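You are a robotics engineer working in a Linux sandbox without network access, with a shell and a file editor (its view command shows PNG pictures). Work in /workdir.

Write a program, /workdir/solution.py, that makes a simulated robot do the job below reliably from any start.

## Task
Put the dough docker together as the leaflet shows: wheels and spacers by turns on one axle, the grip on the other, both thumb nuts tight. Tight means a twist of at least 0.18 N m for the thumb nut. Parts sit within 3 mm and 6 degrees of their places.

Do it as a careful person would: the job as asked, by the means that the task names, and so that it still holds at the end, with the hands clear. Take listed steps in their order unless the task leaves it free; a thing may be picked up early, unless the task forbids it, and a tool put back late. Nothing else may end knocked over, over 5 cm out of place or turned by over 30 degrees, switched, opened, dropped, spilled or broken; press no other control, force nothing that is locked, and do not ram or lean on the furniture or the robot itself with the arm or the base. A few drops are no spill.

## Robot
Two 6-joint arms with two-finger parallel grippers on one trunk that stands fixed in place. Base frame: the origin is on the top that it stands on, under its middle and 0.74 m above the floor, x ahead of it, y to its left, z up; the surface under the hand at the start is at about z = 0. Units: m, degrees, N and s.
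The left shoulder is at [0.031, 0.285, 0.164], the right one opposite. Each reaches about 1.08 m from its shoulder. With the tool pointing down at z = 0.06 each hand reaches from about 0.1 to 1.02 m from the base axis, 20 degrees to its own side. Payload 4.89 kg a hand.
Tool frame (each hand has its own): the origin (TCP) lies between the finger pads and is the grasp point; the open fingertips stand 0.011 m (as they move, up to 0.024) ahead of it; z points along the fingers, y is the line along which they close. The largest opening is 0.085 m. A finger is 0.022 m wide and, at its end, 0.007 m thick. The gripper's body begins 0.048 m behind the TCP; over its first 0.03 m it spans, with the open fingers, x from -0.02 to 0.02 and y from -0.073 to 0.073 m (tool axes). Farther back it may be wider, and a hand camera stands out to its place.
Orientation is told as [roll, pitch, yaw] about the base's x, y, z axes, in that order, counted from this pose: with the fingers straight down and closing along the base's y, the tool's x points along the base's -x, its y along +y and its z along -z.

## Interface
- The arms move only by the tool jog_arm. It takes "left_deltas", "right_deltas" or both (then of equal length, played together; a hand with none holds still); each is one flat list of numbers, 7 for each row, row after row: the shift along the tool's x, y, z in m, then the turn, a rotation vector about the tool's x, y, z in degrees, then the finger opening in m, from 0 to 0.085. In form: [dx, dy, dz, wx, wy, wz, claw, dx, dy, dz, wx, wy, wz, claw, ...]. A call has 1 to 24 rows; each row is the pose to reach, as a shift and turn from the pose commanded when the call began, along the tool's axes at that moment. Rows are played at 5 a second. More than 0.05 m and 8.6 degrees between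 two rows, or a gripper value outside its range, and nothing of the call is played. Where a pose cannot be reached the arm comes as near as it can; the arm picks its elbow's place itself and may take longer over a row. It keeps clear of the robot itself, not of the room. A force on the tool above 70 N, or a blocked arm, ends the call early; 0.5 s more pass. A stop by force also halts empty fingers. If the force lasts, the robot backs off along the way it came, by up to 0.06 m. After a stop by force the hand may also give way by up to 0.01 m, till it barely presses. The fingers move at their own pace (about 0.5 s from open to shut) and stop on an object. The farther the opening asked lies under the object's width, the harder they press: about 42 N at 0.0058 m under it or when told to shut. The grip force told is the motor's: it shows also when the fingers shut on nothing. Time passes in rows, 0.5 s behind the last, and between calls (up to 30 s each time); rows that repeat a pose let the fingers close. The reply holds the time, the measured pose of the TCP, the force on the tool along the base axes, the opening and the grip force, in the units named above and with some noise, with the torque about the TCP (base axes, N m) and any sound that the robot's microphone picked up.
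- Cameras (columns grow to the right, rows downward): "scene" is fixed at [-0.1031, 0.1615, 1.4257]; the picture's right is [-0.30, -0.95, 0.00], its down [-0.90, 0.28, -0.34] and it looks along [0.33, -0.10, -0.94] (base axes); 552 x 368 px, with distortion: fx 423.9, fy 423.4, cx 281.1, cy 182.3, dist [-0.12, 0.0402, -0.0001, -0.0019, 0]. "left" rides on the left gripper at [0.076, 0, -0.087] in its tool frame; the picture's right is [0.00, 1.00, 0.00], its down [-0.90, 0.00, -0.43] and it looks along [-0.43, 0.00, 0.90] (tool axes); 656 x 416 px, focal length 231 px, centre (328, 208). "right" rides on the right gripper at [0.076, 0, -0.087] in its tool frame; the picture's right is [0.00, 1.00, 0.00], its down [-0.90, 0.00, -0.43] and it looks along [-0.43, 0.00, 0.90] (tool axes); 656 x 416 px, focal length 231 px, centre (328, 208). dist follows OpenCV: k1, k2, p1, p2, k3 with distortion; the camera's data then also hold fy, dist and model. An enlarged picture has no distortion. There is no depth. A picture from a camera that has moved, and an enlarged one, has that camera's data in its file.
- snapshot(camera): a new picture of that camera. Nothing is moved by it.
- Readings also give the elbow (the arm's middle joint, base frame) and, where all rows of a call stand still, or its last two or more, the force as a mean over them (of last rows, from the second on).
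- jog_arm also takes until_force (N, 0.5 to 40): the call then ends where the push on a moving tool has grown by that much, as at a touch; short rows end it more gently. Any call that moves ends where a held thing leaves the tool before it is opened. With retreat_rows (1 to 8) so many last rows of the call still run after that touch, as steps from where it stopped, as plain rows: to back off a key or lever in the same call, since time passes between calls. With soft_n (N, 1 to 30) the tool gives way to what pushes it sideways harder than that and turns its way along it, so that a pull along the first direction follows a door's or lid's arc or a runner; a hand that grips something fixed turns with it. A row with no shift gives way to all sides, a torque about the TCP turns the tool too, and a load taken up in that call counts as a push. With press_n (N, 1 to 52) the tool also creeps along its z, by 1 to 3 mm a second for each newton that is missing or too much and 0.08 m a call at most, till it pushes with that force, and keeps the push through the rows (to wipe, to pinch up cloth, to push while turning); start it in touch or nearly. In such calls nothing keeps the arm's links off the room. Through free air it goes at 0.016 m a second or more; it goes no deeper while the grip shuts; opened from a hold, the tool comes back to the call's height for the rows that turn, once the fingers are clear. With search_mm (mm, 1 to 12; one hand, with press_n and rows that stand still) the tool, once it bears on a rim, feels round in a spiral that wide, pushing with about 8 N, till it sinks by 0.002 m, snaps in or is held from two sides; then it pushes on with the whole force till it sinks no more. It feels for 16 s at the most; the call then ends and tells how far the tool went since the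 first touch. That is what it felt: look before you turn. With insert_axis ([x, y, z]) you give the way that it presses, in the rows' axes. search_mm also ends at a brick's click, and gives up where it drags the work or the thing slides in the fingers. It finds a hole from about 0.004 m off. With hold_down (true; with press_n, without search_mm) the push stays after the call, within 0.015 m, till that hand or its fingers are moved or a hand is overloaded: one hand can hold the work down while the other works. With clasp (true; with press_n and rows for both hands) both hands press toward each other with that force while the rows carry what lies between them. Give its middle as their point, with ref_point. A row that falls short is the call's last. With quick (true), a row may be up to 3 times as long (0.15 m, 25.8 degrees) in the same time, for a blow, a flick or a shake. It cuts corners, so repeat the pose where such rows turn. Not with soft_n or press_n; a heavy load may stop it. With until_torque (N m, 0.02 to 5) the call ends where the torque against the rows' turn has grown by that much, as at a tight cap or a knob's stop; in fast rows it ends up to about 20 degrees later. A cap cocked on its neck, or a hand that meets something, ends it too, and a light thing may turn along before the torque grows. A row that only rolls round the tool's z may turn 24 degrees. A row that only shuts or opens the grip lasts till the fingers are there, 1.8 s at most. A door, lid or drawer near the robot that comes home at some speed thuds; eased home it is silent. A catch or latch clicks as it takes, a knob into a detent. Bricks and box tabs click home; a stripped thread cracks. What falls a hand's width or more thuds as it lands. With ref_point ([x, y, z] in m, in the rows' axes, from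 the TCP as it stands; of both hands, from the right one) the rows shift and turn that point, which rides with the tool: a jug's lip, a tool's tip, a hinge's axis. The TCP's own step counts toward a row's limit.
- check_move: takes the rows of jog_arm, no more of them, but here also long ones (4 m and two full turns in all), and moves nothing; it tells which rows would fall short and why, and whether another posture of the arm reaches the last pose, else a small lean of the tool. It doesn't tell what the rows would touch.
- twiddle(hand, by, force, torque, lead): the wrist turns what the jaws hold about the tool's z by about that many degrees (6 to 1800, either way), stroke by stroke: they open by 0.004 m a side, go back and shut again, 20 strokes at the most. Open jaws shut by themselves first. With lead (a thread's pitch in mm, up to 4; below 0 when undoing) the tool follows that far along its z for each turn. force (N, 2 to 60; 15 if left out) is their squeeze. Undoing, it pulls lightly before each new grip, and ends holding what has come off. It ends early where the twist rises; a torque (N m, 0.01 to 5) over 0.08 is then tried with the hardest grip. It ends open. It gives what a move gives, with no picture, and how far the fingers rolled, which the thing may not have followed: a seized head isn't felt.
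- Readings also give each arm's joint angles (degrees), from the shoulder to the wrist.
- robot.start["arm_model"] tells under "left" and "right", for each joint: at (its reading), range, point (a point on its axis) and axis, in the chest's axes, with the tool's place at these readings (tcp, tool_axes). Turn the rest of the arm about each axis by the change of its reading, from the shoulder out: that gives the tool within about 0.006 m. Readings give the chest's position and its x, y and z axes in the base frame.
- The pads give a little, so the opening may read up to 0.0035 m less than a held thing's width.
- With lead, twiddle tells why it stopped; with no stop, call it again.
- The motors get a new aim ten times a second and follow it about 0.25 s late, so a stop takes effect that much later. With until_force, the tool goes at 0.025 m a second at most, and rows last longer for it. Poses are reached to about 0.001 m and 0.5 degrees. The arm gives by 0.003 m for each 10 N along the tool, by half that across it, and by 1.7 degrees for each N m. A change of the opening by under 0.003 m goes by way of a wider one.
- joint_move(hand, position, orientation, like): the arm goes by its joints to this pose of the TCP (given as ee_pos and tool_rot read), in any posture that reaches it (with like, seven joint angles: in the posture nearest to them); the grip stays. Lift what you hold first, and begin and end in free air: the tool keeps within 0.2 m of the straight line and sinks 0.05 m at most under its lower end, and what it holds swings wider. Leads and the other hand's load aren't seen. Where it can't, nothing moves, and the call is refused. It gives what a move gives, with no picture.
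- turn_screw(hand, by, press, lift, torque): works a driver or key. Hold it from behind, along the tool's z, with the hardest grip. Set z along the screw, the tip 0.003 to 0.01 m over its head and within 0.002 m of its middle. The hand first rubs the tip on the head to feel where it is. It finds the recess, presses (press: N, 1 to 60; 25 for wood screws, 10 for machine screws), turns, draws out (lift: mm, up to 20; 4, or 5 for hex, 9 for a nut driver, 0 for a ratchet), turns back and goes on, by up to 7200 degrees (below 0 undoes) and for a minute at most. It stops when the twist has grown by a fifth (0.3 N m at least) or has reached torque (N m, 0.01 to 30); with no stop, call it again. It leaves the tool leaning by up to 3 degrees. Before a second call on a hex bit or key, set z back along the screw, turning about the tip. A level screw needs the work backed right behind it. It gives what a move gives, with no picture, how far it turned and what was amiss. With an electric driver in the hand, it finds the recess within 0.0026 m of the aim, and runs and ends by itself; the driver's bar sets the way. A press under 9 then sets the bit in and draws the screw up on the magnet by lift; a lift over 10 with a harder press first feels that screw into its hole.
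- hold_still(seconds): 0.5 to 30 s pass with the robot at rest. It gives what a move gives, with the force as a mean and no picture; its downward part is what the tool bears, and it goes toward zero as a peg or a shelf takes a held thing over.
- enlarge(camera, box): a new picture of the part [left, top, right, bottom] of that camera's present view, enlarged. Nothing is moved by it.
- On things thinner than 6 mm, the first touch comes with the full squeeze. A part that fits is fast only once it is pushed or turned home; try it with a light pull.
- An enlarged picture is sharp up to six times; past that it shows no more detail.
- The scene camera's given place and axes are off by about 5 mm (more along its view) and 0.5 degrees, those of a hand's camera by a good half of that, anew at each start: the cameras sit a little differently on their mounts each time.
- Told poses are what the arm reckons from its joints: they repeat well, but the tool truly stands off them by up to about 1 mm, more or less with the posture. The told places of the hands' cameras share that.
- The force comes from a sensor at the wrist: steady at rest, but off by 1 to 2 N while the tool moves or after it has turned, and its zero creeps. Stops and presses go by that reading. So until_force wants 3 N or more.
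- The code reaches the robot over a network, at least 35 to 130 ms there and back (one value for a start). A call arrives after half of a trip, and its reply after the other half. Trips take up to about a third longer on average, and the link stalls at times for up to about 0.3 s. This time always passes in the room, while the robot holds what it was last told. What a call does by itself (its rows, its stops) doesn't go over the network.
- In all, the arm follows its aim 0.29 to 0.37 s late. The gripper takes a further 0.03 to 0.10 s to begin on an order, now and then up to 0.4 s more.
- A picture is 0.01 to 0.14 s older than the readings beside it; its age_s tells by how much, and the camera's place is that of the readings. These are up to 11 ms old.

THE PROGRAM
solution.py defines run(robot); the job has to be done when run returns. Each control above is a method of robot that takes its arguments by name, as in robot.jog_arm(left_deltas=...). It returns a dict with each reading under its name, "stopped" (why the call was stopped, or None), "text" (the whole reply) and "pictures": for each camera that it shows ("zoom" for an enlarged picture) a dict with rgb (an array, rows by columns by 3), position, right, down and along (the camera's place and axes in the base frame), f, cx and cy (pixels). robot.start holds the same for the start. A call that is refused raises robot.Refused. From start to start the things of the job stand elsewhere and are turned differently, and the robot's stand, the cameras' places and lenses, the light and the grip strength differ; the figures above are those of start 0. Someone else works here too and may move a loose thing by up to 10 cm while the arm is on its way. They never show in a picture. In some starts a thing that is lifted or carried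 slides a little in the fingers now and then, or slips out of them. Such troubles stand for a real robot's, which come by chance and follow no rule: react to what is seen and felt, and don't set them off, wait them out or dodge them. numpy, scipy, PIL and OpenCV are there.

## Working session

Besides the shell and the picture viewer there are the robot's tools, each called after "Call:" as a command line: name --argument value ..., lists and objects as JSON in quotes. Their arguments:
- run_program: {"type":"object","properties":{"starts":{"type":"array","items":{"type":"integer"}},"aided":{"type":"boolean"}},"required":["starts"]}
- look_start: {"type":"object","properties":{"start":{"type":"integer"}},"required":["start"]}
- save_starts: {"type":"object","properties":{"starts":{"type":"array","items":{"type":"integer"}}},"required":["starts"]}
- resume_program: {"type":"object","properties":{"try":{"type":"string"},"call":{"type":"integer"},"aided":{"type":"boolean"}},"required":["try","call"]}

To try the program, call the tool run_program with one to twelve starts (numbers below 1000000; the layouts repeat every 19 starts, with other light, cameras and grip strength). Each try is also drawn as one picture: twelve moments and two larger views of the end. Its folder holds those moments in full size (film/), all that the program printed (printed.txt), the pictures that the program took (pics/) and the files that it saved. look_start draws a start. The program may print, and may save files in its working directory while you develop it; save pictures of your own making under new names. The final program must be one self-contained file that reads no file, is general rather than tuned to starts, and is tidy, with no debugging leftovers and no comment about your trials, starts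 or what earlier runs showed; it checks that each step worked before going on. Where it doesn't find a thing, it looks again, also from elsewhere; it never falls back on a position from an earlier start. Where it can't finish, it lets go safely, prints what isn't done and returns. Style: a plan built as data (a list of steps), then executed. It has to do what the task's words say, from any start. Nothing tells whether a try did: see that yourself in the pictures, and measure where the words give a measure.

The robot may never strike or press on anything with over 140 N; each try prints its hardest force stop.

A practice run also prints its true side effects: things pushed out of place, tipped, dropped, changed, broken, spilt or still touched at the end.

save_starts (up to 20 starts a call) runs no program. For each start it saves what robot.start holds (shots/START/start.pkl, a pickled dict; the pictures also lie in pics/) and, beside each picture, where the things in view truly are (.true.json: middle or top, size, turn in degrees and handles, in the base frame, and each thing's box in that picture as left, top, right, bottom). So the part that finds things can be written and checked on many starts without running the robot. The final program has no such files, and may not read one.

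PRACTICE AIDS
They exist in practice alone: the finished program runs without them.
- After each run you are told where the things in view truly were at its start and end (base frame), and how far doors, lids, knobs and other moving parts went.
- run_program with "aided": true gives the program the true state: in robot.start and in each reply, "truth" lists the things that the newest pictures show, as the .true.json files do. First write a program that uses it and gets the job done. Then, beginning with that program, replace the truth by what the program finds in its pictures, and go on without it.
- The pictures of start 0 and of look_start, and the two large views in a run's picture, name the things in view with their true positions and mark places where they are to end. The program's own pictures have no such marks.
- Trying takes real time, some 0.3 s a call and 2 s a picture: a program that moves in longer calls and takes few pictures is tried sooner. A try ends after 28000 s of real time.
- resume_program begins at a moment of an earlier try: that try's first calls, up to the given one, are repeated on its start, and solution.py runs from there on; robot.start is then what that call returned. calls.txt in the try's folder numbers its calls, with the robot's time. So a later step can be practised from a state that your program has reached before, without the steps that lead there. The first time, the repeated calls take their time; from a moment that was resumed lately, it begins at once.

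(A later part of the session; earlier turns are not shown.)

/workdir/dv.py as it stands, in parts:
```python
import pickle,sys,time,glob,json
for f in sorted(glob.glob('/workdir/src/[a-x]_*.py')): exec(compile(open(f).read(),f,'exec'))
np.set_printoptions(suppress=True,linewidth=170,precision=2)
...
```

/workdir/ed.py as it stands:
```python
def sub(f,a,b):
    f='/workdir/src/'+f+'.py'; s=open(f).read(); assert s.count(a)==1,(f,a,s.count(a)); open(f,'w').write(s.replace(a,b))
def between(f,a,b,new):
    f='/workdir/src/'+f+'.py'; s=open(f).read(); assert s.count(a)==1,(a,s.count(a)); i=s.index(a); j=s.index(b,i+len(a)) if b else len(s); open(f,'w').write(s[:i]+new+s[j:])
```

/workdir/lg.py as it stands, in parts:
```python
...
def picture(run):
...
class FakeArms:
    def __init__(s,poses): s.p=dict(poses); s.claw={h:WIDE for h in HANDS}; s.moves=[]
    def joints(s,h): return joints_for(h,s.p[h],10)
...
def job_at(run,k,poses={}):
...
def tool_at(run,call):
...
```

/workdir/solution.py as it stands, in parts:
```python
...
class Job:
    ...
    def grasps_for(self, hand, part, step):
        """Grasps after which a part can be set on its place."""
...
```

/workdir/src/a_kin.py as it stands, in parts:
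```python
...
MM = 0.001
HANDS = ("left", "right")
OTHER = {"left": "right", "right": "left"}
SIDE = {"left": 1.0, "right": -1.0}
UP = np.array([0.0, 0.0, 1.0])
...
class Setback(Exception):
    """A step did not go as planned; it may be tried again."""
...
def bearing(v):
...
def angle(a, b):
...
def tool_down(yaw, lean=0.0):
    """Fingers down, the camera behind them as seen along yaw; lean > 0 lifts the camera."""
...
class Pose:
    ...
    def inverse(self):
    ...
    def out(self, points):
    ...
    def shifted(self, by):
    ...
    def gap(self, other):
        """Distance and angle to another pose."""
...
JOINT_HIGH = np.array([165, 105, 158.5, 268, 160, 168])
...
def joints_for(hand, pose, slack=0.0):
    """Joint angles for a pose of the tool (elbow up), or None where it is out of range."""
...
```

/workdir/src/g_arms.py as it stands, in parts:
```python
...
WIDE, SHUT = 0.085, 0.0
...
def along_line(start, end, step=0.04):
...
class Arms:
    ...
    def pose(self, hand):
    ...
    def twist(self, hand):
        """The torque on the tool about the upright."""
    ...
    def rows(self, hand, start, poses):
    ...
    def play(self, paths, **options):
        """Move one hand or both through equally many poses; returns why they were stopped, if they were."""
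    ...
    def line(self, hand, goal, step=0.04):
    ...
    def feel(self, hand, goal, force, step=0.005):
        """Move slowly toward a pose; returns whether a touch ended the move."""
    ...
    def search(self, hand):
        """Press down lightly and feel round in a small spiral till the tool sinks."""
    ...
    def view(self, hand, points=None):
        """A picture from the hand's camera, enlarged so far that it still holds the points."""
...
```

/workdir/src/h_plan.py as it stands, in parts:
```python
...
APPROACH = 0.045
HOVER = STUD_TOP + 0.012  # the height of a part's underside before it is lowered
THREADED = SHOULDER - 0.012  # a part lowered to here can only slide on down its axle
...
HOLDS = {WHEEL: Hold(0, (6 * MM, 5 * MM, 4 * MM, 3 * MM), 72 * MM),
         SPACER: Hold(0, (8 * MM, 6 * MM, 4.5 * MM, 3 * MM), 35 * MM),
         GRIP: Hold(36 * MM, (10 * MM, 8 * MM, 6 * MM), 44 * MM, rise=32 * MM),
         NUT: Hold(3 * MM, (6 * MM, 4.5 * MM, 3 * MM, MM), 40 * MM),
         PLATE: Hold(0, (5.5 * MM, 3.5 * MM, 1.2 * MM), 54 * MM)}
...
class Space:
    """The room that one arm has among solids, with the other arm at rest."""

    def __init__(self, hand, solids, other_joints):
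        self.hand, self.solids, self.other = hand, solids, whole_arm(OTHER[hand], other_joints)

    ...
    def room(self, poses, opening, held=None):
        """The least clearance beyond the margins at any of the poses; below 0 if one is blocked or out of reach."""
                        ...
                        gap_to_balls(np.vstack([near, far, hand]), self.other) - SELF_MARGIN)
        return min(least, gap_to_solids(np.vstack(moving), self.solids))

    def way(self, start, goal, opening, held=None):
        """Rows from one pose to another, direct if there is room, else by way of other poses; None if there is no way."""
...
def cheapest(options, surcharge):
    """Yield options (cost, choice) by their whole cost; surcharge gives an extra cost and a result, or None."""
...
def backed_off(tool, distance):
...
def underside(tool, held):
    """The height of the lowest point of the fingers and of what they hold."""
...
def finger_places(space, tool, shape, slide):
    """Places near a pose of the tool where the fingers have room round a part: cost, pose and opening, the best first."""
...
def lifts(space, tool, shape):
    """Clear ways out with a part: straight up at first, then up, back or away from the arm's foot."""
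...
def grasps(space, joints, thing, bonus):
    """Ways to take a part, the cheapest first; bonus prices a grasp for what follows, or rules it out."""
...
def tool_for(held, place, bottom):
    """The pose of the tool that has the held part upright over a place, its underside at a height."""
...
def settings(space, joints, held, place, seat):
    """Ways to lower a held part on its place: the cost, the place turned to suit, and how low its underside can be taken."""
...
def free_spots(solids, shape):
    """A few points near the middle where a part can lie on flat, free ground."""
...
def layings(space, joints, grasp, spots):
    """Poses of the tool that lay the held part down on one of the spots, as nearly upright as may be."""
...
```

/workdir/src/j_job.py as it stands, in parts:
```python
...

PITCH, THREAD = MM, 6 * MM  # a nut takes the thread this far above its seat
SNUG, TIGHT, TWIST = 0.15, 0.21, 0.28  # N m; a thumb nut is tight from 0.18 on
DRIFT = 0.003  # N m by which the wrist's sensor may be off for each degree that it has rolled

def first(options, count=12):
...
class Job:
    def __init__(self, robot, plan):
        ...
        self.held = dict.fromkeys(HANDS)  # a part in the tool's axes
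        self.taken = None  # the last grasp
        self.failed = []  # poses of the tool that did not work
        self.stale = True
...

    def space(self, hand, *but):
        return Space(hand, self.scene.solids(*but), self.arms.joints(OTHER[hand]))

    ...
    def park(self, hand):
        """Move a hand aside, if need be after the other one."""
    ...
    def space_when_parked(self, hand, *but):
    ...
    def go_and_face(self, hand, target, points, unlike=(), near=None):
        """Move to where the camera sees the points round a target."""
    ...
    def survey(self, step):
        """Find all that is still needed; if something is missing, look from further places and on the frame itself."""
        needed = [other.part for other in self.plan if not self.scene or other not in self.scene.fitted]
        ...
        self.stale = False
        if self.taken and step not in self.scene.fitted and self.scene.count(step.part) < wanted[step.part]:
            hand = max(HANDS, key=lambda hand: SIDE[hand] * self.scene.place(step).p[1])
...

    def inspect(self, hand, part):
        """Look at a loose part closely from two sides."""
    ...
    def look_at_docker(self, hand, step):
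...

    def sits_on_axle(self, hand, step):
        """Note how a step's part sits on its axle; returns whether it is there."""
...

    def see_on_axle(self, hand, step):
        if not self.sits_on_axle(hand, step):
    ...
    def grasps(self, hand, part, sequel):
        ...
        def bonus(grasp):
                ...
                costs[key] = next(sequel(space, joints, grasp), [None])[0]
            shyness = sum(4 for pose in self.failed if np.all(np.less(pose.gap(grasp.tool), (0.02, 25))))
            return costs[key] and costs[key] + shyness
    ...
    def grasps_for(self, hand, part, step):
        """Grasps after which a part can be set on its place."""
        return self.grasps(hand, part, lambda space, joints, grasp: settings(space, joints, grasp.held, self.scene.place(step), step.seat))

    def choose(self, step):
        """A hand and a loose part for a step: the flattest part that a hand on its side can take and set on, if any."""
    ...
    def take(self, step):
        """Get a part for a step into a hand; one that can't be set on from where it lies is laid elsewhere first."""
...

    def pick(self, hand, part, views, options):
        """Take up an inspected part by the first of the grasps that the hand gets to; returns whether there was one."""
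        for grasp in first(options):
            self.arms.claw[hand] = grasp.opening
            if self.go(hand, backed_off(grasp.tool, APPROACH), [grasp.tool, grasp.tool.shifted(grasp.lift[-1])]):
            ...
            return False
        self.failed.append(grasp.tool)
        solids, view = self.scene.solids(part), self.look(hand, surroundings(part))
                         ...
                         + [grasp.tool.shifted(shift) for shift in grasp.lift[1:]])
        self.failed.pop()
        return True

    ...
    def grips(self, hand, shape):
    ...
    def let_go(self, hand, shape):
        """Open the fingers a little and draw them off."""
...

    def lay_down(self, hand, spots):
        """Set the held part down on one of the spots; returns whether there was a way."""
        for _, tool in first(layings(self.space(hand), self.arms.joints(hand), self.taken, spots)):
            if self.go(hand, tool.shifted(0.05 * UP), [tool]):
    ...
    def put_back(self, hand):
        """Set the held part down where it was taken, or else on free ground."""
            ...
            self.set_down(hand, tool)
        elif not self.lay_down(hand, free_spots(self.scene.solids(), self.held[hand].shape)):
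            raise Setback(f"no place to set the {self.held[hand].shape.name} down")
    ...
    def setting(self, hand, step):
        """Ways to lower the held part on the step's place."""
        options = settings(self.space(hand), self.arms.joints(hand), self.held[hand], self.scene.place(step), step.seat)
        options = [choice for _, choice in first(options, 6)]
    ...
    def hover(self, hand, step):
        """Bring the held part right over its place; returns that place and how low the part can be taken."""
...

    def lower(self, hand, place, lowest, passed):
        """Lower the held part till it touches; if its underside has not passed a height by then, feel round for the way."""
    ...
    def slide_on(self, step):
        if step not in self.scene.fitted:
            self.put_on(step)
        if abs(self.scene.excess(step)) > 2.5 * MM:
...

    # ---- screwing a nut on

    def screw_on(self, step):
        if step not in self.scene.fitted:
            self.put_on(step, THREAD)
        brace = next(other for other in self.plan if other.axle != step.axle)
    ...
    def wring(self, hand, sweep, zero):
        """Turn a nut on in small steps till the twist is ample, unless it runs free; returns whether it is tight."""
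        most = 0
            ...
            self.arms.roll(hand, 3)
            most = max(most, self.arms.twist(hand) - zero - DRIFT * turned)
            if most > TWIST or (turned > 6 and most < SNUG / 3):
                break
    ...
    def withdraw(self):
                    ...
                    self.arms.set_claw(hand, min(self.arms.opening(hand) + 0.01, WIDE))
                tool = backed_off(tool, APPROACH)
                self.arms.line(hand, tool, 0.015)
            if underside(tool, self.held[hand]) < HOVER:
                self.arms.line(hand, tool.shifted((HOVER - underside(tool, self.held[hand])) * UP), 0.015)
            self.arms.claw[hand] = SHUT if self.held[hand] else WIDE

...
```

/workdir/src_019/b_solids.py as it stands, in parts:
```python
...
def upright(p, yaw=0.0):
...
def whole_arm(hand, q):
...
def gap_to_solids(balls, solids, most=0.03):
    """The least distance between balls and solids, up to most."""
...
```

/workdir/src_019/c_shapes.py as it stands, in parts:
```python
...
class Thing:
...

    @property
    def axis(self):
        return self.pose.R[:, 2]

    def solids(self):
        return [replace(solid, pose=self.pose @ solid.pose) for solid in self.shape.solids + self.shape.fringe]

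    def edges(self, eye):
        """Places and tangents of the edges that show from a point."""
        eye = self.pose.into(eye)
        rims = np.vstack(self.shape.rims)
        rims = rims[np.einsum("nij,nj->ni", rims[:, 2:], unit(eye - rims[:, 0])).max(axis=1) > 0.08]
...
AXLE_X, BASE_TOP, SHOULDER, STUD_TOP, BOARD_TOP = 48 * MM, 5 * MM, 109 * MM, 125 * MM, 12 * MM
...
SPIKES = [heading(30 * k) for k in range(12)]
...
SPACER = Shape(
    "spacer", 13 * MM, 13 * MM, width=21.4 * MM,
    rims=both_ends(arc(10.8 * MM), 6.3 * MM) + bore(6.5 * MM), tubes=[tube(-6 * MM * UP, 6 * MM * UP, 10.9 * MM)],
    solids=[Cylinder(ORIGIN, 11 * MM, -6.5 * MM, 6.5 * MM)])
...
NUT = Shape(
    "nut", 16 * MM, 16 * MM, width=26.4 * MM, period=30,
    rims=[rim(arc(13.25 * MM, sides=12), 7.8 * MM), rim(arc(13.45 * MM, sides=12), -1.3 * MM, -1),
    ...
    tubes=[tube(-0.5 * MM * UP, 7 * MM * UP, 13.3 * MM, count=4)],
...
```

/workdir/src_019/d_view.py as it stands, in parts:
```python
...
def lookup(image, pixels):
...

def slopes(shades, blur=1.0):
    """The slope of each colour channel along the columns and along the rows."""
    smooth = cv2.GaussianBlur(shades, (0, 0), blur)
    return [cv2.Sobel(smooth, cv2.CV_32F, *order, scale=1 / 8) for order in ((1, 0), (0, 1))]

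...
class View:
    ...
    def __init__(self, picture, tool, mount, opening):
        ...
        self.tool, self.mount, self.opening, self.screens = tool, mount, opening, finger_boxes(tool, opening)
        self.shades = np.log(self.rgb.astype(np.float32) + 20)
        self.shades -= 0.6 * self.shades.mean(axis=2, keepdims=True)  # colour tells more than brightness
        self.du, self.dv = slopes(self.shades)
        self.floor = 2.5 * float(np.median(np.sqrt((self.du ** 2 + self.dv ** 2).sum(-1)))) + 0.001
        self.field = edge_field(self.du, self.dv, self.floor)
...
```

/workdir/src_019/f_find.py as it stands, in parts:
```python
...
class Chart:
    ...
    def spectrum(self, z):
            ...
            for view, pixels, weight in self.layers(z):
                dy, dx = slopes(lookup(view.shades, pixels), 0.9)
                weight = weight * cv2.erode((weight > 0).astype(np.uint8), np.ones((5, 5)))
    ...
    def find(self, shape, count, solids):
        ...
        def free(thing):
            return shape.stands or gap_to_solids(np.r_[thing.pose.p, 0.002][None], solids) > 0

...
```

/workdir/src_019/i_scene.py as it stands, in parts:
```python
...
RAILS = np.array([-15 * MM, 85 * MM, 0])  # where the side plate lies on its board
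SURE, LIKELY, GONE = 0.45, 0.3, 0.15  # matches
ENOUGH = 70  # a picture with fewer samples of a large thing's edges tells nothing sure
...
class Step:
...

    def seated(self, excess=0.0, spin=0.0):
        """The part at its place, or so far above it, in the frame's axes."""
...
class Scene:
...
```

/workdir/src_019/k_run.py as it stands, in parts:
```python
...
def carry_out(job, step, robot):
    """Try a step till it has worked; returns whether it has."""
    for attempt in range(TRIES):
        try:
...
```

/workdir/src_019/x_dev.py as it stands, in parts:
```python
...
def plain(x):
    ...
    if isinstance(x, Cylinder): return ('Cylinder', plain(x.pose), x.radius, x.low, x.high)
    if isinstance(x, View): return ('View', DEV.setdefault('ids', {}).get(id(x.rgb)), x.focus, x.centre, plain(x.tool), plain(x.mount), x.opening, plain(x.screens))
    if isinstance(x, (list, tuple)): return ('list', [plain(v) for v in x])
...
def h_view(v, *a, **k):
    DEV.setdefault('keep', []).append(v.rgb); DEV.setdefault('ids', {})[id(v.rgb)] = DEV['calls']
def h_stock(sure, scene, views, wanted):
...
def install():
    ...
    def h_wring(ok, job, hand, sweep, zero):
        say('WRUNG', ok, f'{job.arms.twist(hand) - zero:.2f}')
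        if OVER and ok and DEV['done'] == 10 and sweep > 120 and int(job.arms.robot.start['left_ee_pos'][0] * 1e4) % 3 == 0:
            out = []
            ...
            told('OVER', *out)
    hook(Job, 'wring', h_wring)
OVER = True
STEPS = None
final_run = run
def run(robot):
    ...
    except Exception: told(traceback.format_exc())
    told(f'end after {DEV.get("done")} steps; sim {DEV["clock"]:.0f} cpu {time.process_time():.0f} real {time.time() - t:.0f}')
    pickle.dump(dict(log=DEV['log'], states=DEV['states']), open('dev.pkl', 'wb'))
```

```bash
cd /workdir && python3 - <<'P'
from ed import *
# 3 lowering
sub('i_scene','''    def seated(self, excess=0.0, spin=0.0):''','''    @property
    def low(self):
        """How far down the part's underside is brought in the hand, at the most."""
        return self.seat + (THREAD - 2 * MM if self.part is NUT else 0)

    @property
    def caught(self):
        """A part whose underside stays above this height is caught on top of its axle."""
        return max(self.low, THREADED) + 4.5 * MM

    def seated(self, excess=0.0, spin=0.0):''')
sub('i_scene','''SURE, LIKELY, GONE =''','''PITCH, THREAD = MM, 6 * MM  # a nut takes the thread this far above its seat
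SURE, LIKELY, GONE =''')
sub('j_job','''PITCH, THREAD = MM, 6 * MM  # a nut takes the thread this far above its seat
''','')
between('j_job','''    def lower(self, hand, place, lowest, passed):''','''    # ---- screwing a nut on''','''    def lower(self, hand, step, place, lowest):
        """Lower the held part till it touches; where it is caught on the axle's end, press a little, then feel round for the way."""
        held = self.held[hand]

        def caught():
            return self.grips(hand, held.shape) and (self.arms.pose(hand) @ held.pose).p[2] - held.shape.height / 2 > step.caught

        for height in (HOVER - 4 * MM, STUD_TOP + 2 * MM):
            self.arms.line(hand, tool_for(held, place, height))
        for force in (5, 9):
            self.arms.feel(hand, tool_for(held, place, lowest - MM), force, np.clip((STUD_TOP - lowest) / 20, MM, 3 * MM))
            if not caught():
                return
        self.arms.search(hand)
        if caught():
            raise Setback(f"the {held.shape.name} does not go on")

    def put_on(self, step):
        """Take a part and set it on the frame."""
        hand = next((hand for hand in HANDS if self.held[hand]), None) or self.take(step)
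        self.park(OTHER[hand])
        self.lower(hand, step, *self.hover(hand, step))
        self.let_go(hand, step.part)
        self.see_on_axle(hand, step)

    def slide_on(self, step):
        if step in self.scene.fitted:
            self.look_again(step)
        if step not in self.scene.fitted:
            self.put_on(step)
        if abs(self.scene.excess(step)) > 3 * MM:
            raise Setback(f"the {step.part.name} is not on its seat")
        self.scene.note(step, step.seated())

''')
sub('j_job','self.put_on(step, THREAD)','self.put_on(step)')
sub('j_job','self.scene.place(step), step.seat))\n\n    def choose','self.scene.place(step), step.low))\n\n    def choose')
sub('j_job','self.held[hand], self.scene.place(step), step.seat)','self.held[hand], self.scene.place(step), step.low)')
# 5 survey
between('j_job','''        if self.taken and step not in self.scene.fitted and self.scene.count''','''    def inspect(self''','''        if self.taken and step not in self.scene.fitted and not any(self.held.values()):
            self.look_again(step)

''')
sub('j_job','''"""Find all that is still needed; if something is missing, look from further places and on the frame itself."""''','''"""Find all that is still needed, from further places too if something is missing, and see whether a lost part fell on its axle."""''')
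between('j_job','''    def sits_on_axle(self, hand, step):''','''    def see_on_axle''','''    def sits_on_axle(self, hand, step, aslant=False):
        """Note how a step's part sits on its axle; returns whether it is there. One that is caught on top counts as loose."""
        self.scene.note(step, None)
        views = []
        for _ in range(3):
            part, tool = Thing(step.part, self.scene.docker.pose @ step.seated().pose), self.arms.pose(hand)
            top = part.pose.p + (step.part.height / 2 + 0.002) * UP
            if views or aslant or angle(tool.R[:, 2], -UP) > 20 or np.linalg.norm((tool.p - top)[:2]) > 0.04:
                self.go_and_face(hand, top, top + step.part.width / 2 * np.array(SPIKES), [UP] + [view.camera.p - top for view in views])
            views.append(self.look_at_docker(hand, step))
            self.scene.track(views, part.solids())
            found, score = locate_on_axle(Thing(step.part, self.scene.docker.pose @ step.seated().pose), views, self.scene.solids())
            local = self.scene.docker.pose.inverse() @ found.pose
            excess = local.p[2] - step.seated().pose.p[2]
            if score > SURE and step.seat + excess < step.caught + 2 * MM:
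                self.scene.note(step, step.seated(excess, bearing(local.R[:, 0]) if step.part is NUT else 0))
                return True
        self.scene.loose += [found] * (score > SURE)
        return False

    def look_again(self, step):
        hand = max(HANDS, key=lambda hand: SIDE[hand] * self.scene.place(step).p[1])
        self.park(OTHER[hand])
        self.sits_on_axle(hand, step, aslant=True)

''')
P
grep -n "def count" -A4 src/i_scene.py; grep -n "\.count(" src/*.py
```

```text
84:    def count(self, shape):
85-        """How many loose parts of a shape are surely known."""
86-        return sum(part.shape is shape and part not in self.doubtful for part in self.loose)
87-
88-    def take_stock(self, views, wanted):
src/j_job.py:102:        wanted = {shape: needed.count(shape) - sum(bool(held and held.shape is shape) for held in self.held.values())
```

```bash
cd /workdir && python3 - <<'P'
from ed import *
between('i_scene','''    def count(self, shape):''','''    def take_stock''','')
between('j_job','''            shyness = sum(4 for pose in self.failed''','''    def pick(self''','''            shyness = sum(4 for pose in self.tried if np.all(np.less(pose.gap(grasp.tool), (0.02, 25))))
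            return costs[key] and costs[key] + shyness

        return grasps(space, joints, part, bonus)

    def grasps_to_set(self, hand, part, step):
        """Grasps after which a part can be set on its place."""
        return self.grasps(hand, part, lambda space, joints, grasp: settings(space, joints, grasp.held, self.scene.place(step), step.low))

    def grasps_to_lay(self, hand, part):
        """Grasps after which a part can be laid on free ground."""
        spots = free_spots(self.scene.solids(part), part.shape)
        return self.grasps(hand, part, lambda *grasp: layings(*grasp, spots))

    def choose(self, step):
        """A hand and a loose part for a step: what is set on with the least trouble, else what can be laid elsewhere."""
        def awkwardness(hand, part):
            across, on_top = max(0, -SIDE[hand] * part.pose.p[1]), part.pose.p[2] > SHOULDER
            return 30 * across + 3 * (1 - abs(part.axis[2])) + 30 * (part in self.scene.doubtful) - 100 * on_top

        def priced(grasps):
            return cheapest(options, lambda choice: next(((max(cost - USUAL, 0), choice) for cost, _ in grasps(*choice)), None))

        options = [(awkwardness(hand, part), (hand, part)) for part in self.scene.loose if part.shape is step.part for hand in HANDS]
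        if not options:
            raise Lost(f"no {step.part.name} was found")
        ranked = itertools.chain(priced(lambda *choice: self.grasps_to_set(*choice, step)), priced(self.grasps_to_lay))
        return next(ranked, min(options, key=lambda option: option[0]))[1]

    def take(self, step):
        """Get a part for a step into a hand; one that can't be set on from where it lies is laid elsewhere first."""
        for _ in range(3):
            hand, part = self.choose(step)
            self.park(OTHER[hand])
            self.arms.claw[hand] = WIDE
            views = self.inspect(hand, part)
            if self.pick(hand, part, views, self.grasps_to_set(hand, part, step)):
                return hand
            if not self.pick(hand, part, views, self.grasps_to_lay(hand, part)):
                raise Setback(f"no way to grasp the {part.shape.name}")
            if not self.lay_down(hand):
                self.put_back(hand)
        raise Setback(f"no way to take a {step.part.name}")

''')
sub('j_job','''        for grasp in first(options):
            self.arms.claw[hand] = grasp.opening''','''        for _, grasp in first(options):
            self.arms.claw[hand] = grasp.opening''')
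sub('j_job','self.failed.append(grasp.tool)','self.tried.append(grasp.tool)')
sub('j_job','''        self.failed.pop()
''','''        if not self.grips(hand, part.shape):
            raise Lost(f"the {part.shape.name} has slipped from the fingers")
''')
sub('j_job','self.failed = []  # poses of the tool that did not work','self.tried = []  # poses of the tool in all grasps so far')
sub('j_job','''    def lay_down(self, hand, spots):
        """Set the held part down on one of the spots; returns whether there was a way."""
''','''    def lay_down(self, hand):
        """Set the held part down on free ground; returns whether there was a way."""
        spots = free_spots(self.scene.solids(), self.held[hand].shape)
''')
sub('j_job','elif not self.lay_down(hand, free_spots(self.scene.solids(), self.held[hand].shape)):','elif not self.lay_down(hand):')
sub('j_job','''DRIFT = 0.003''','''USUAL = 6  # the cost of a grasp that is not worth bettering
DRIFT = 0.003''')
sub('j_job','self.taken = None  # the last grasp','self.taken = None  # the last grasp in this step')
sub('k_run','''    for attempt in range(TRIES):''','''    job.taken = None
    for attempt in range(TRIES):''')
# slack
sub('h_plan','''    def __init__(self, hand, solids, other_joints):
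        self.hand, self.solids, self.other = hand, solids, whole_arm(OTHER[hand], other_joints)''','''    def __init__(self, hand, solids, other_joints, slack=0.0):
        self.hand, self.solids, self.other = hand, solids, whole_arm(OTHER[hand], other_joints)
        self.slack = slack  # by which the margins may be cut''')
sub('h_plan','return min(least, gap_to_solids(np.vstack(moving), self.solids))','return min(least, gap_to_solids(np.vstack(moving), self.solids)) + self.slack')
sub('j_job','''    def space(self, hand, *but):
        return Space(hand, self.scene.solids(*but), self.arms.joints(OTHER[hand]))''','''    def space(self, hand, slack=0.0):
        return Space(hand, self.scene.solids(), self.arms.joints(OTHER[hand]), slack)''')
sub('j_job','options = settings(self.space(hand), self.arms','options = settings(self.space(hand, MM), self.arms')
# wring
sub('j_job','''            most = max(most, self.arms.twist(hand) - zero - DRIFT * turned)
            if most > TWIST or (turned > 6 and most < SNUG / 3):''','''            twist = self.arms.twist(hand) - zero - DRIFT * turned
            most = max(most, twist)
            if most > TWIST or twist < most - 0.08 or (turned > 6 and most < SNUG / 3):''')
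sub('j_job','''till the twist is ample, unless it runs free;''','''till the twist is ample, unless it runs free or the pads slip;''')
P
grep -n "self.space(" src/*.py; grep -n "grasps_for\|failed" src/*.py t6.py t11.py t12.py t14.py t16.py lg.py
```

```text
src/j_job.py:33:        path = self.space(hand).way(self.arms.pose(hand), goal, self.width(hand), self.held[hand])
src/j_job.py:42:        space = self.space(hand)
src/j_job.py:70:        options = lookouts(self.space(hand), joints, target, points, self.width(hand), self.held[hand], unlike)
src/j_job.py:297:        for _, tool in first(layings(self.space(hand), self.arms.joints(hand), self.taken, spots)):
src/j_job.py:316:        options = settings(self.space(hand, MM), self.arms.joints(hand), self.held[hand], self.scene.place(step), step.low)
t6.py:21:    job=Job.__new__(Job); job.arms=FA(); job.scene=world(n); job.failed=[]; job.held=dict.fromkeys(HANDS); out=[]; t=time.time()
t6.py:24:        h,part=job.choose(step); g=next(job.grasps_for(h,part,step),None); pre=''
t6.py:30:                part.pose=(tool@g0.held.pose).shifted(-.002*UP); h,part=job.choose(step); g=next(job.grasps_for(h,part,step),None)
t12.py:5:    job=Job.__new__(Job); job.arms=FA(); job.scene=sc=world(int(rng.integers(19))); job.failed=[]; job.held=dict.fromkeys(HANDS); t=time.time()
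t12.py:19:        h,part=job.choose(step); g=next(job.grasps_for(h,part,step),None)
t16.py:6:    t=time.time(); g=next(job.grasps_for('right',part,step)); print(time.time()-t,angle(g.held.axis,-UP),g.held.pose.p*1000)
lg.py:43:    job.arms=FakeArms({h:poses.get(h) or pose_of(h,*PARKS[0]) for h in HANDS}); job.held=dict.fromkeys(HANDS); job.failed=job.tried=[]
```

```bash
cd /workdir && python3 - <<'P'
from ed import *
sub('j_job','''        def priced(grasps):
            return cheapest(options, lambda choice: next(((max(cost - USUAL, 0), choice) for cost, _ in grasps(*choice)), None))
''','''        def priced(ways):
            return cheapest(options, lambda choice: next(((max(cost - USUAL, 0), choice) for cost, _ in ways(*choice)), None))
''')
# withdraw must not give up where a hand falls short
sub('j_job','''                tool = backed_off(tool, APPROACH)
                self.arms.line(hand, tool, 0.015)
            if underside(tool, self.held[hand]) < HOVER:
                self.arms.line(hand, tool.shifted((HOVER - underside(tool, self.held[hand])) * UP), 0.015)
''','''                self.arms.play({hand: along_line(tool, backed_off(tool, APPROACH), 0.015)})
                tool = self.arms.pose(hand)
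            if underside(tool, self.held[hand]) < HOVER:
                self.arms.play({hand: along_line(tool, tool.shifted((HOVER - underside(tool, self.held[hand])) * UP), 0.015)})
''')
# memory
sub('d_view','''def slopes(shades, blur=1.0):
    """The slope of each colour channel along the columns and along the rows."""
    smooth = cv2.GaussianBlur(shades, (0, 0), blur)
''','''def slopes(rgb, blur=1.0):
    """The slope of each colour channel along the columns and along the rows."""
    shades = np.log(rgb.astype(np.float32) + 20)
    shades -= 0.6 * shades.mean(axis=2, keepdims=True)  # colour tells more than brightness
    smooth = cv2.GaussianBlur(shades, (0, 0), blur)
''')
sub('d_view','''        self.shades = np.log(self.rgb.astype(np.float32) + 20)
        self.shades -= 0.6 * self.shades.mean(axis=2, keepdims=True)  # colour tells more than brightness
        self.du, self.dv = slopes(self.shades)
''','''        self.du, self.dv = slopes(self.rgb)
''')
sub('f_find','slopes(lookup(view.shades, pixels), 0.9)','slopes(lookup(view.rgb.astype(np.float32), pixels), 0.9)')
sub('f_find','gap_to_solids(np.r_[thing.pose.p, 0.002][None], solids) > 0','gap_to_solids(np.r_[thing.pose.p, 0.002][None], solids) > 0 < thing.pose.p[2] + 2 * MM')
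sub('f_find','return shape.stands or gap_to_solids(np.r_[thing.pose.p, 0.002][None], solids) > 0 < thing.pose.p[2] + 2 * MM','return shape.stands or thing.pose.p[2] > -2 * MM and gap_to_solids(np.r_[thing.pose.p, 0.002][None], solids) > 0')
sub('x_dev',"DEV.setdefault('ids', {}).get(id(x.rgb))","getattr(x, 'call', None)")
sub('x_dev',"    DEV.setdefault('keep', []).append(v.rgb); DEV.setdefault('ids', {})[id(v.rgb)] = DEV['calls']","    v.call = DEV['calls']")
between('x_dev',"        if OVER and ok","    hook(Job, 'wring'","")
sub('x_dev',"OVER = True\n","")
sub('x_dev',"real {time.time() - t:.0f}')","real {time.time() - t:.0f} mem {__import__(\"resource\").getrusage(0).ru_maxrss // 1024}')")
P
sed -i 's/job.failed=\[\]/job.tried=[]/' t6.py t12.py
cat > t6b.py <<'P'
from t6 import *
def plan_take(job,step,tries=3):
    pre=''
    for k in range(tries):
        h,part=job.choose(step); c,g=next(job.grasps_to_set(h,part,step),(None,None))
        if g: return pre,h,part,c,g
        _,g0=next(job.grasps_to_lay(h,part),(None,None))
        if not g0: break
        _,tool=next(layings(job.space_when_parked(h,part),job.arms.joints(h),g0,free_spots(job.scene.solids(part),part.shape))); pre+=f'RELAY{h[0]} {part.pose.p[:2]*1000} v{angle(g0.tool.R[:,2],-UP):.0f} '
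        part.pose=(tool@g0.held.pose).shifted(-.002*UP)
    return pre,h,part,None,None
if __name__=='__main__':
  for n in eval(sys.argv[1]):
    job=Job.__new__(Job); job.arms=FA(); job.scene=world(n); job.tried=[]; job.held=dict.fromkeys(HANDS); out=[]; t=time.time()
    for step in build_plan():
        if not any(t.shape is step.part for t in job.scene.loose): continue
        pre,h,part,c,g=plan_take(job,step)
        job.scene.loose.remove(part)
        if g:
            sp=job.space_when_parked(h); c2,(pl,low)=next(settings(sp,job.arms.joints(h),g.held,job.scene.place(step),step.low)); l,v=angle(g.held.axis,-UP),angle(g.tool.R[:,2],-UP)
            out.append(pre+f"{part.shape.name[:2]}{h[0].upper()}{c:.0f}"+(f" l{l:.0f} v{v:.0f} d{(low-step.seat)*1000:.0f}" if l+v>1 else '')+(' narrow' if g.opening<HOLDS[part.shape].opening else '')+(f' e{joints_for(h,g.tool)[2]:.0f}' if joints_for(h,g.tool)[2]>150 else ''))
        else: out.append(pre+f'{part.shape.name} NONE {part.pose.p*1000}')
        job.scene.note(step,step.seated())
    print(n,' | '.join(out),f'{time.time()-t:.0f}s',flush=True)
P
(python3 t6b.py "range(0,19,2)" > tmp/a.txt 2>&1 &  python3 t6b.py "range(1,19,2)" > tmp/b.txt 2>&1; wait); cat tmp/a.txt tmp/b.txt | sort -n
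```

```text
0 whL5 e153 | spR6 | whL4 | spR6 e153 | whL6 l15 v15 d0 | spR6 | whL3 | grR11 l30 v60 d0 | siR4 | nuR4 | nuR3 35s
1 whL5 | spR7 e151 | whL4 | spR8 l15 v15 d0 | whL7 l15 v15 d0 e155 | spL12 l30 v60 d9 | whL9 l30 v17 d0 e155 | grR3 | siR4 | nuR4 | nuR4 27s
2 whL5 e155 | spL6 | whL4 | spL5 | whL6 l15 v15 d0 | spR14 l30 v30 d0 | whL12 l60 v38 d0 e152 | grR4 | siR7 l15 v15 d0 | nuL3 | nuR4 31s
3 whL5 | spR6 | whL5 | spR5 e151 | whL4 | spR8 l15 v15 d0 e151 | whL4 | grR3 | siR4 | nuR3 | nuR3 26s
4 whL5 e156 | spR6 | whL4 | spR5 | whL4 l0 v8 d0 e156 | spR5 e154 | whL12 l45 v22 d0 e156 | grR3 | siR4 | nuR3 | nuR4 28s
5 whL4 | spL6 | whL5 l15 v15 d14 | spR6 | whL5 l15 v15 d0 | spR12 l30 v30 d0 e151 | whL9 l30 v30 d0 e152 | grR3 e152 | siR4 | nuR4 | nuR4 e155 25s
6 whL5 e156 | spR7 | whL4 | spR6 | whL3 | spR21 l75 v15 d14 e155 | whL6 l15 v40 d0 e153 | grR3 | siR4 | nuR4 | nuR3 27s
7 whL5 | spR9 l15 v15 d5 e150 | whL4 | spR8 l15 v15 d0 e152 | whL7 l15 v15 d0 e151 | spacer NONE [ 70. -30.   7.] | whL6 l15 v16 d0 e158 | grR11 l30 v60 d0 | siR4 | nuR3 | nuR4 e152 33s
8 whL5 | spR6 e151 | whL4 | spR16 l75 v15 d14 | whL6 l15 v15 d0 | whL7 l15 v15 d0 | grR3 | siR4 | nuR3 | nuR3 28s
9 whL5 e152 | spL6 | whL4 | spL5 | whL3 l0 v29 d0 | spR6 | whL7 l15 v22 d0 e155 | grR3 | siR4 | nuR4 | nuR4 26s
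10 whL4 | spL7 | whL3 | spR6 | whL3 l0 v31 d0 | spR6 | whL8 l30 v30 d0 | grR4 | siR4 | nuR4 | nuR4 25s
11 whL5 e152 | spR6 | whL4 | spR6 l0 v46 d5 e153 | whL6 l15 v15 d0 | spR8 l15 v15 d0 e154 | whL8 l30 v21 d0 e155 | grR3 | siR4 | nuR4 | nuR4 23s
12 whL5 | spR6 e155 | whL4 | spR6 e157 | whL4 | spR7 l15 v15 d0 | whL7 l15 v15 d0 | grR3 | siR4 | nuR3 | nuR3 26s
13 whL6 e157 | spR6 | whL4 | spR8 l15 v15 d0 | whL4 l0 v20 d0 | spR8 l15 v15 d0 e155 | whL7 l15 v15 d0 e156 | grR3 | siR3 | nuR3 | nuR4 e150 27s
14 whL5 | spR7 e152 | whL4 l0 v7 d24 e150 | spR7 | whL6 l15 v15 d0 e151 | spR8 l15 v15 d0 | whL11 l45 v24 d0 e156 | grR3 | siR4 | nuR4 | nuR3 24s
15 whL5 e156 | spL6 | whL3 | spR6 | whL3 | spR7 e155 | whL8 l30 v30 d0 e150 | grR4 | siR4 | nuL3 | nuR4 17s
16 whL4 e154 | spL6 | whL3 | spR6 | whL6 l15 v15 d0 e152 | spR6 | whL6 l15 v15 d0 e156 | grR11 l30 v60 d0 | siR5 | nuL3 | nuR4 29s
17 whL4 | spR7 | whL4 | spR6 | whL6 l15 v15 d0 e153 | spR6 | whL3 l0 v23 d0 | grR4 | siR5 | nuL3 | nuR4 28s
18 whL4 | spL5 | whL3 | spR6 | whL6 l15 v15 d0 e154 | spR9 l15 v15 d0 | whL11 l60 v30 d0 e152 | grR4 | siR4 | nuR4 | nuR10 l15 v47 d4 17s
```

```bash
cd /workdir && grep -n "spacer" runs/019_start102/log.txt | cut -c1-200 | head -20; grep -n "took" runs/019_start102/log.txt | cut -c1-160; cat > t17.py <<'P'
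from t6b import *
plan=build_plan()
for lim in (158.5,159.3,160,161):
    JOINT_HIGH[2]=lim
    job=Job.__new__(Job); job.arms=FA(); job.scene=sc=world(7); job.tried=[]; job.held=dict.fromkeys(HANDS)
    part=min((t for t in sc.loose if t.shape is SPACER),key=lambda t:t.pose.p[0]); sc.loose=[t for t in sc.loose if t is part or t.shape not in (SPACER,)]
    for s in plan[:5]: sc.note(s,s.seated())
    for h in HANDS:
        for name,G in (('set',job.grasps_to_set(h,part,plan[5])),('lay',job.grasps_to_lay(h,part))):
            print(lim,h,name,[(round(c,1),f"v{angle(g.tool.R[:,2],-UP):.0f}",joints_for(h,g.tool).round(1).tolist(),max(joints_for(h,backed_off(g.tool,APPROACH))[2],*[joints_for(h,g.tool.shifted(s))[2] for s in g.lift]).round(1)) for c,g in first(G,2)])
P
python3 t17.py
```

```text
11:[59 96s] inspect right spacer [ 133.  -212.1    7.2] tilt 0 yaw -0.4 m 0.97 err [ 0.  -0.1  0.2] ttilt 0
19:[81 129s] >>> done, slide on: spacer, wheel axle, 21 mm up
29:[121 186s] inspect right spacer [  70.  -186.8    6.9] tilt 0 yaw 2.0 m 0.97 err [ 0.  -0.8 -0.1] ttilt 0
37:[143 215s] >>> done, slide on: spacer, wheel axle, 50 mm up
47:[182 265s] inspect right spacer [ 69.8 -30.3   6.6] tilt 0 yaw -1.3 m 0.93 err [-0.2 -0.3 -0.4] ttilt 0
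55:[205 296s] >>> done, slide on: spacer, wheel axle, 79 mm up
3:[36 63s] took left lean 0 from vertical 0 opening 57.1 grip 19.9
12:[67 108s] took right lean 15 from vertical 15 opening 20.7 grip 19.9
21:[98 153s] took left lean 15 from vertical 15 opening 57.7 grip 19.8
30:[129 197s] took right lean 15 from vertical 15 opening 20.7 grip 19.8
39:[160 235s] took left lean 0 from vertical 0 opening 57.1 grip 19.7
48:[190 276s] took right lean 30 from vertical 30 opening 21.3 grip 19.9
57:[222 317s] took left lean 0 from vertical 30 opening 57.1 grip 19.7
78:[415 630s] took right lean 45 from vertical 45 opening 28.8 grip 18.2
87:[448 686s] took right lean 0 from vertical 0 opening 40.0 grip 19.7
96:[478 728s] took right lean 0 from vertical 0 opening 26.0 grip 19.6
214:[670 1037s] took right lean 0 from vertical 0 opening 26.0 grip 19.7
158.5 left set []
158.5 left lay []
158.5 right set []
158.5 right lay []
159.3 left set []
159.3 left lay []
159.3 right set []
159.3 right lay []
160 left set []
160 left lay []
160 right set []
160 right lay []
161 left set []
161 left lay []
161 right set []
161 right lay []
```

```bash
cd /workdir && cat > t17.py <<'P'
from lg import *
import t6
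plan=build_plan()
for lim in (158.5,159.3,161):
  for src in (0,1,2):
    JOINT_HIGH[2]=lim
    job=job_at('runs/019_start102',5); sc=job.scene
    part=min((t for t in sc.loose if t.shape is SPACER),key=lambda t:t.pose.p[0])
    if src==1: part.pose=upright([.0698,-.0303,.0066])
    if src==2: part.pose=upright([.070,-.030,.007])
    for h in ['right']:
        for name,G in (('set',job.grasps_to_set(h,part,plan[5])),):
            print(lim,part.pose.p*1000,h,name,[(round(c,1),f"v{angle(g.tool.R[:,2],-UP):.0f}",joints_for(h,g.tool).round(1).tolist(),max(joints_for(h,backed_off(g.tool,APPROACH))[2],*[joints_for(h,g.tool.shifted(s))[2] for s in g.lift]).round(1)) for c,g in first(G,2)])
print([(t.shape.name,t.pose.p.round(3),round(bearing(t.pose.R[:,0]))) for t in sc.boards+sc.loose])
w=t6.world(7); print([(t.shape.name,t.pose.p.round(3),round(bearing(t.pose.R[:,0]))) for t in w.boards+w.loose])
P
python3 t17.py
```

```text
158.5 [ 69.87 -30.37   7.6 ] right set []
158.5 [ 69.8 -30.3   6.6] right set []
158.5 [ 70. -30.   7.] right set []
159.3 [ 69.87 -30.37   7.6 ] right set []
159.3 [ 69.8 -30.3   6.6] right set []
159.3 [ 70. -30.   7.] right set []
161 [ 69.87 -30.37   7.6 ] right set []
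161 [ 69.8 -30.3   6.6] right set []
161 [ 70. -30.   7.] right set []
[('board', array([ 0.3, -0.2, -0. ]), -87), ('board', array([ 0.3 ,  0.24, -0.  ]), -97), ('grip', array([ 0.33, -0.37,  0.01]), 9), ('side plate', array([ 0.38, -0.18,  0.03]), -87), ('wheel', array([0.16, 0.16, 0.02]), 17), ('spacer', array([ 0.07, -0.03,  0.01]), 0), ('nut', array([ 0.25, -0.2 ,  0.02]), 9), ('nut', array([ 0.26, -0.14,  0.02]), 17)]
[('board', array([ 0.3, -0.2,  0. ]), -87), ('board', array([0.3 , 0.24, 0.  ]), -97), ('wheel', array([0.21, 0.25, 0.02]), -120), ('spacer', array([ 0.07, -0.03,  0.01]), -22), ('wheel', array([0.16, 0.16, 0.02]), -99), ('spacer', array([ 0.07, -0.19,  0.01]), -123), ('wheel', array([0.38, 0.28, 0.02]), -151), ('spacer', array([ 0.13, -0.21,  0.01]), -128), ('wheel', array([0.34, 0.16, 0.02]), -110), ('grip', array([ 0.33, -0.37,  0.01]), -81), ('side plate', array([ 0.38, -0.18,  0.03]), -87), ('nut', array([ 0.26, -0.14,  0.02]), -73), ('nut', array([ 0.25, -0.2 ,  0.02]), 41)]
```

```bash
cd /workdir && ls runs/019_start102; diff <(cat src_019/[a-w]_*.py) <(sed '/======== development only/,$d' runs/019_start102/solution.py 2>/dev/null) | head -40; mkdir -p tmp/old && sed 's#/workdir/src/#/workdir/src_019/#' dv.py > tmp/old/dv.py && cp lg.py t6.py tmp/old/ && cat > tmp/old/t17.py <<'P'
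from lg import *
plan=build_plan()
job=job_at('runs/019_start102',5); sc=job.scene
part=min((t for t in sc.loose if t.shape is SPACER),key=lambda t:t.pose.p[0]); h='right'
print([(f"v{angle(g.tool.R[:,2],-UP):.0f}",g.opening,g.tool.p*1000,joints_for(h,g.tool).round(1).tolist()) for g in first(job.grasps_for(h,part,plan[5]),3)])
P
python3 tmp/old/t17.py; sed -n 44,56p runs/019_start102/log.txt | cut -c1-200
```

```text
calls.txt
dev.pkl
film
film.png
log.txt
pics
printed.txt
solution.py
455c455
<     "fingers", 60 * MM, 0, period=360, tubes=[], solids=[],
---
>     "fingers", 60 * MM, 0, tubes=[], solids=[],
556,557d555
<     if not thing.shape.period:  # pictures tell nothing of a round thing's turn about its axis
<         stiffness[3:, 3:] += 1e7 * np.outer(thing.axis, thing.axis)
1983a1982,1983
> 
> 
[]
[173 252s] docker 1 [198.4  30.9   0.9] yaw 58.7 n 131 m 0.76 err [ 0.4 -1.1  0.4] ttilt 0
[173 252s] on axle [ 0.3 -0.2  0.1] tilt 0.5 m 0.62
[173 252s] >>> done, slide on: wheel, wheel axle, 63 mm up
[182 265s] inspect right spacer [ 69.8 -30.3   6.6] tilt 0 yaw -1.3 m 0.93 err [-0.2 -0.3 -0.4] ttilt 0
[190 276s] took right lean 30 from vertical 30 opening 21.3 grip 19.9
[193 279s] docker 1 [198.   31.6   0.4] yaw 58.9 n 244 m 0.70 err [ 0.  -0.4 -0.1] ttilt 0
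[196 282s] in hand shift [ 0.7 -0.1 -0.7] turn [-0.1 -1.  -0.2] m 0.99
[197 282s] docker 2 [198.   31.6   0.5] yaw 58.9 n 91 m 0.73 err [ 0.  -0.4  0. ] ttilt 0
[200 290s] felt down to 80.5 short [0.6 0.3 2.5] F [-1.  -0.7  0.7] touch
[205 296s] docker 1 [197.9  31.8   0.6] yaw 58.9 n 214 m 0.74 err [-0.1 -0.2  0.1] ttilt 0
[205 296s] on axle [ 0.2  0.3 -0.7] tilt 0.8 m 0.89
[205 296s] >>> done, slide on: spacer, wheel axle, 79 mm up
[214 307s] inspect left wheel [158.2 158.8  16.9] tilt 30 yaw 16.3 m 0.87 err [ 0.2 -0.2  0.9] ttilt 30
```

```bash
cd /workdir && cat > t17.py <<'P'
from lg import *
plan=build_plan(); JOINT_HIGH[2]=161
job=job_at('runs/019_start102',5); sc=job.scene
part=min((t for t in sc.loose if t.shape is SPACER),key=lambda t:t.pose.p[0]); part.pose=upright([.0698,-.0303,.0066])
print(tool_at('runs/019_start102',185).p if 185 in picture('runs/019_start102').table else sorted(k for k in picture('runs/019_start102').table if 180<k<192))
for h in HANDS:
  space=job.space_when_parked(h,part); print(h)
  for lean in range(-60,61,10):
    row=''
    for spin in range(0,360,3):
        tool=part.pose@Pose(np.zeros(3),tool_down(spin,lean)); ch='.'
        if joints_for(h,tool) is not None:
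            ch='f'
            for cost,pose,opening in itertools.islice(finger_places(space,tool,SPACER,6*MM),2):
                r=space.room([backed_off(pose,b) for b in np.linspace(0,APPROACH,5)],opening)
                if r==-1: ch='r'
                elif r<0: ch=str(min(9,int(-r*1000/2)))
                elif next(lifts(space,pose,SPACER),None) is None: ch='l'
                else: ch='#' if joints_for(h,pose)[2]>158.5 else 'O'; break
        row+=ch
    print(f'{lean:4d}',row)
P
python3 t17.py; sed -n '/^18[0-9] /p' runs/019_start102/calls.txt | cut -c1-150
```

```text
[ 0.1  -0.04  0.07]
left
 -60 fffffffffffffffffffffffff.......................fffffffffffffffffffffffffffffffffffffffff.........ffffffffffffffffffffff
 -50 ffffffffffffffffffffffffffff.................r9999999999999999999fffffffffffffffffffffffffffffffffffffffffffffffffffffff
 -40 ffffffffffffffffffffffffffffff..............5678888889976899999ffffffffffffffffffffffffffffffffffffffffffffff9999999ffff
 -30 fffffffffffffffffffffffffffffff............f22222211000358999fffffffffffffffffffffffffffffffffffffffffffff99999999999999
 -20 9999ffffffffffffffffffffffffffff..........fff000000000012345fffffffffffffffffffffffffffffffffffffffff9999999999999999999
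 -10 9999999fffffffffffffffffffffffff.........2222234445556667788999999ffffffffffffffffffffffffffffffff9999999999999999999999
   0 999999999ffffffffffffffffffffffff........6666777889999999999999999999fffffffffffffffffffffffffff655556899999999999999999
  10 999999fffffffffffffffffffffffffff.......999999999999999999999999999fffffffffffffffffffffffffffffffff56799999999999999999
  20 fffffffffffffffffffffffffffffffff.......f99999999999999999999999fffffffffffffffffffffffffffffffffffffffff455555555555555
  30 5ffffffffffffffffffffffffffffffff.......ffffff99999999999999ffffffffffffffffffffffffffffffffffffffffffff2222221100O01334
  40 999ffffffffffffffffffffffffffffff.......fffffffff9999999ffffffffffffffffffffffffffffffffffffffffffffff345678888889976999
  50 99999ffffffffffffffffffffffffffff.......ffffffffffffffffffffffffffffffffffffffffffffffffffffffffffff99955799999999999999
  60 fffffffffffffffffffffffffffff............fffffffffffffffffffffffffffffffffffffffffffffffffffffffffffffffffffffffffffffff
right
 -60 ffffffffffffffffff..........................fffffffffffffffffffffffffff........................fffffffffffffffffffffffff
 -50 fffffffffffffffffffffff....................5579999999999999999999fffffffff..................ffffffffffffffffffffffffffff
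 -40 fffffffffffffffffffffff..................f345678888889976899999fffffffffffff...............ffffffffffffffffff9999999ffff
 -30 ffffffffffffffffffffffffffffffffffffffffffff22222211000358999ffffffffffffffff............fffffffffffffffff99999999999999
 -20 9999fffffffffffffffffffffffffffffffffffffffff000000000012345ffffffffffffffffff...........ffffffffffff9999999999999999999
 -10 9999999fffffffffffffffffffffffffffffffff22222234445556667788999999fffffffffffff.........ffffffffff9999999999999999999999
   0 999999999fffffffffffffffffffffffffff655546666777889999999999999999999ffffffffff........fffffffff655556899999999999999999
  10 999999ffffffffffffffffffffffffffffffff99999999999999999999999999999fffffffffffff.......fffffffffffff56799999999999999999
  20 fffffffffffffffffffffffffffffffffffffffff99999999999999999999999ffffffffffffffff.......ffffffffffffffffff455555555555555
  30 5fffffffffffffffffffffffffffffffffffffffffffff99999999999999ffffffffffffffffffff......ffffffffffffffffff2222221100O01334
  40 999ffffffffffffffffffffffffffffffffffffffffffffff9999999ffffffffffffffffffffffff.....................f345678888889976999
  50 99999fffffffffffffffffffffffffffffffffffffffffffffffffffffffffffffffffffffffffff.......................35799999999999999
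  60 ffffffffffffffffffffffffffffffffffffffffffffffffffffffffffffffffffffffffffffff..........................ffffffffffffffff
180 263.1 s check_move
181 264.8 s jog_arm
182 264.8 s enlarge
183 266.0 s check_move
184 268.3 s jog_arm
185 268.3 s enlarge
186 269.6 s jog_arm
187 271.5 s jog_arm
188 272.6 s jog_arm
189 273.7 s jog_arm
```

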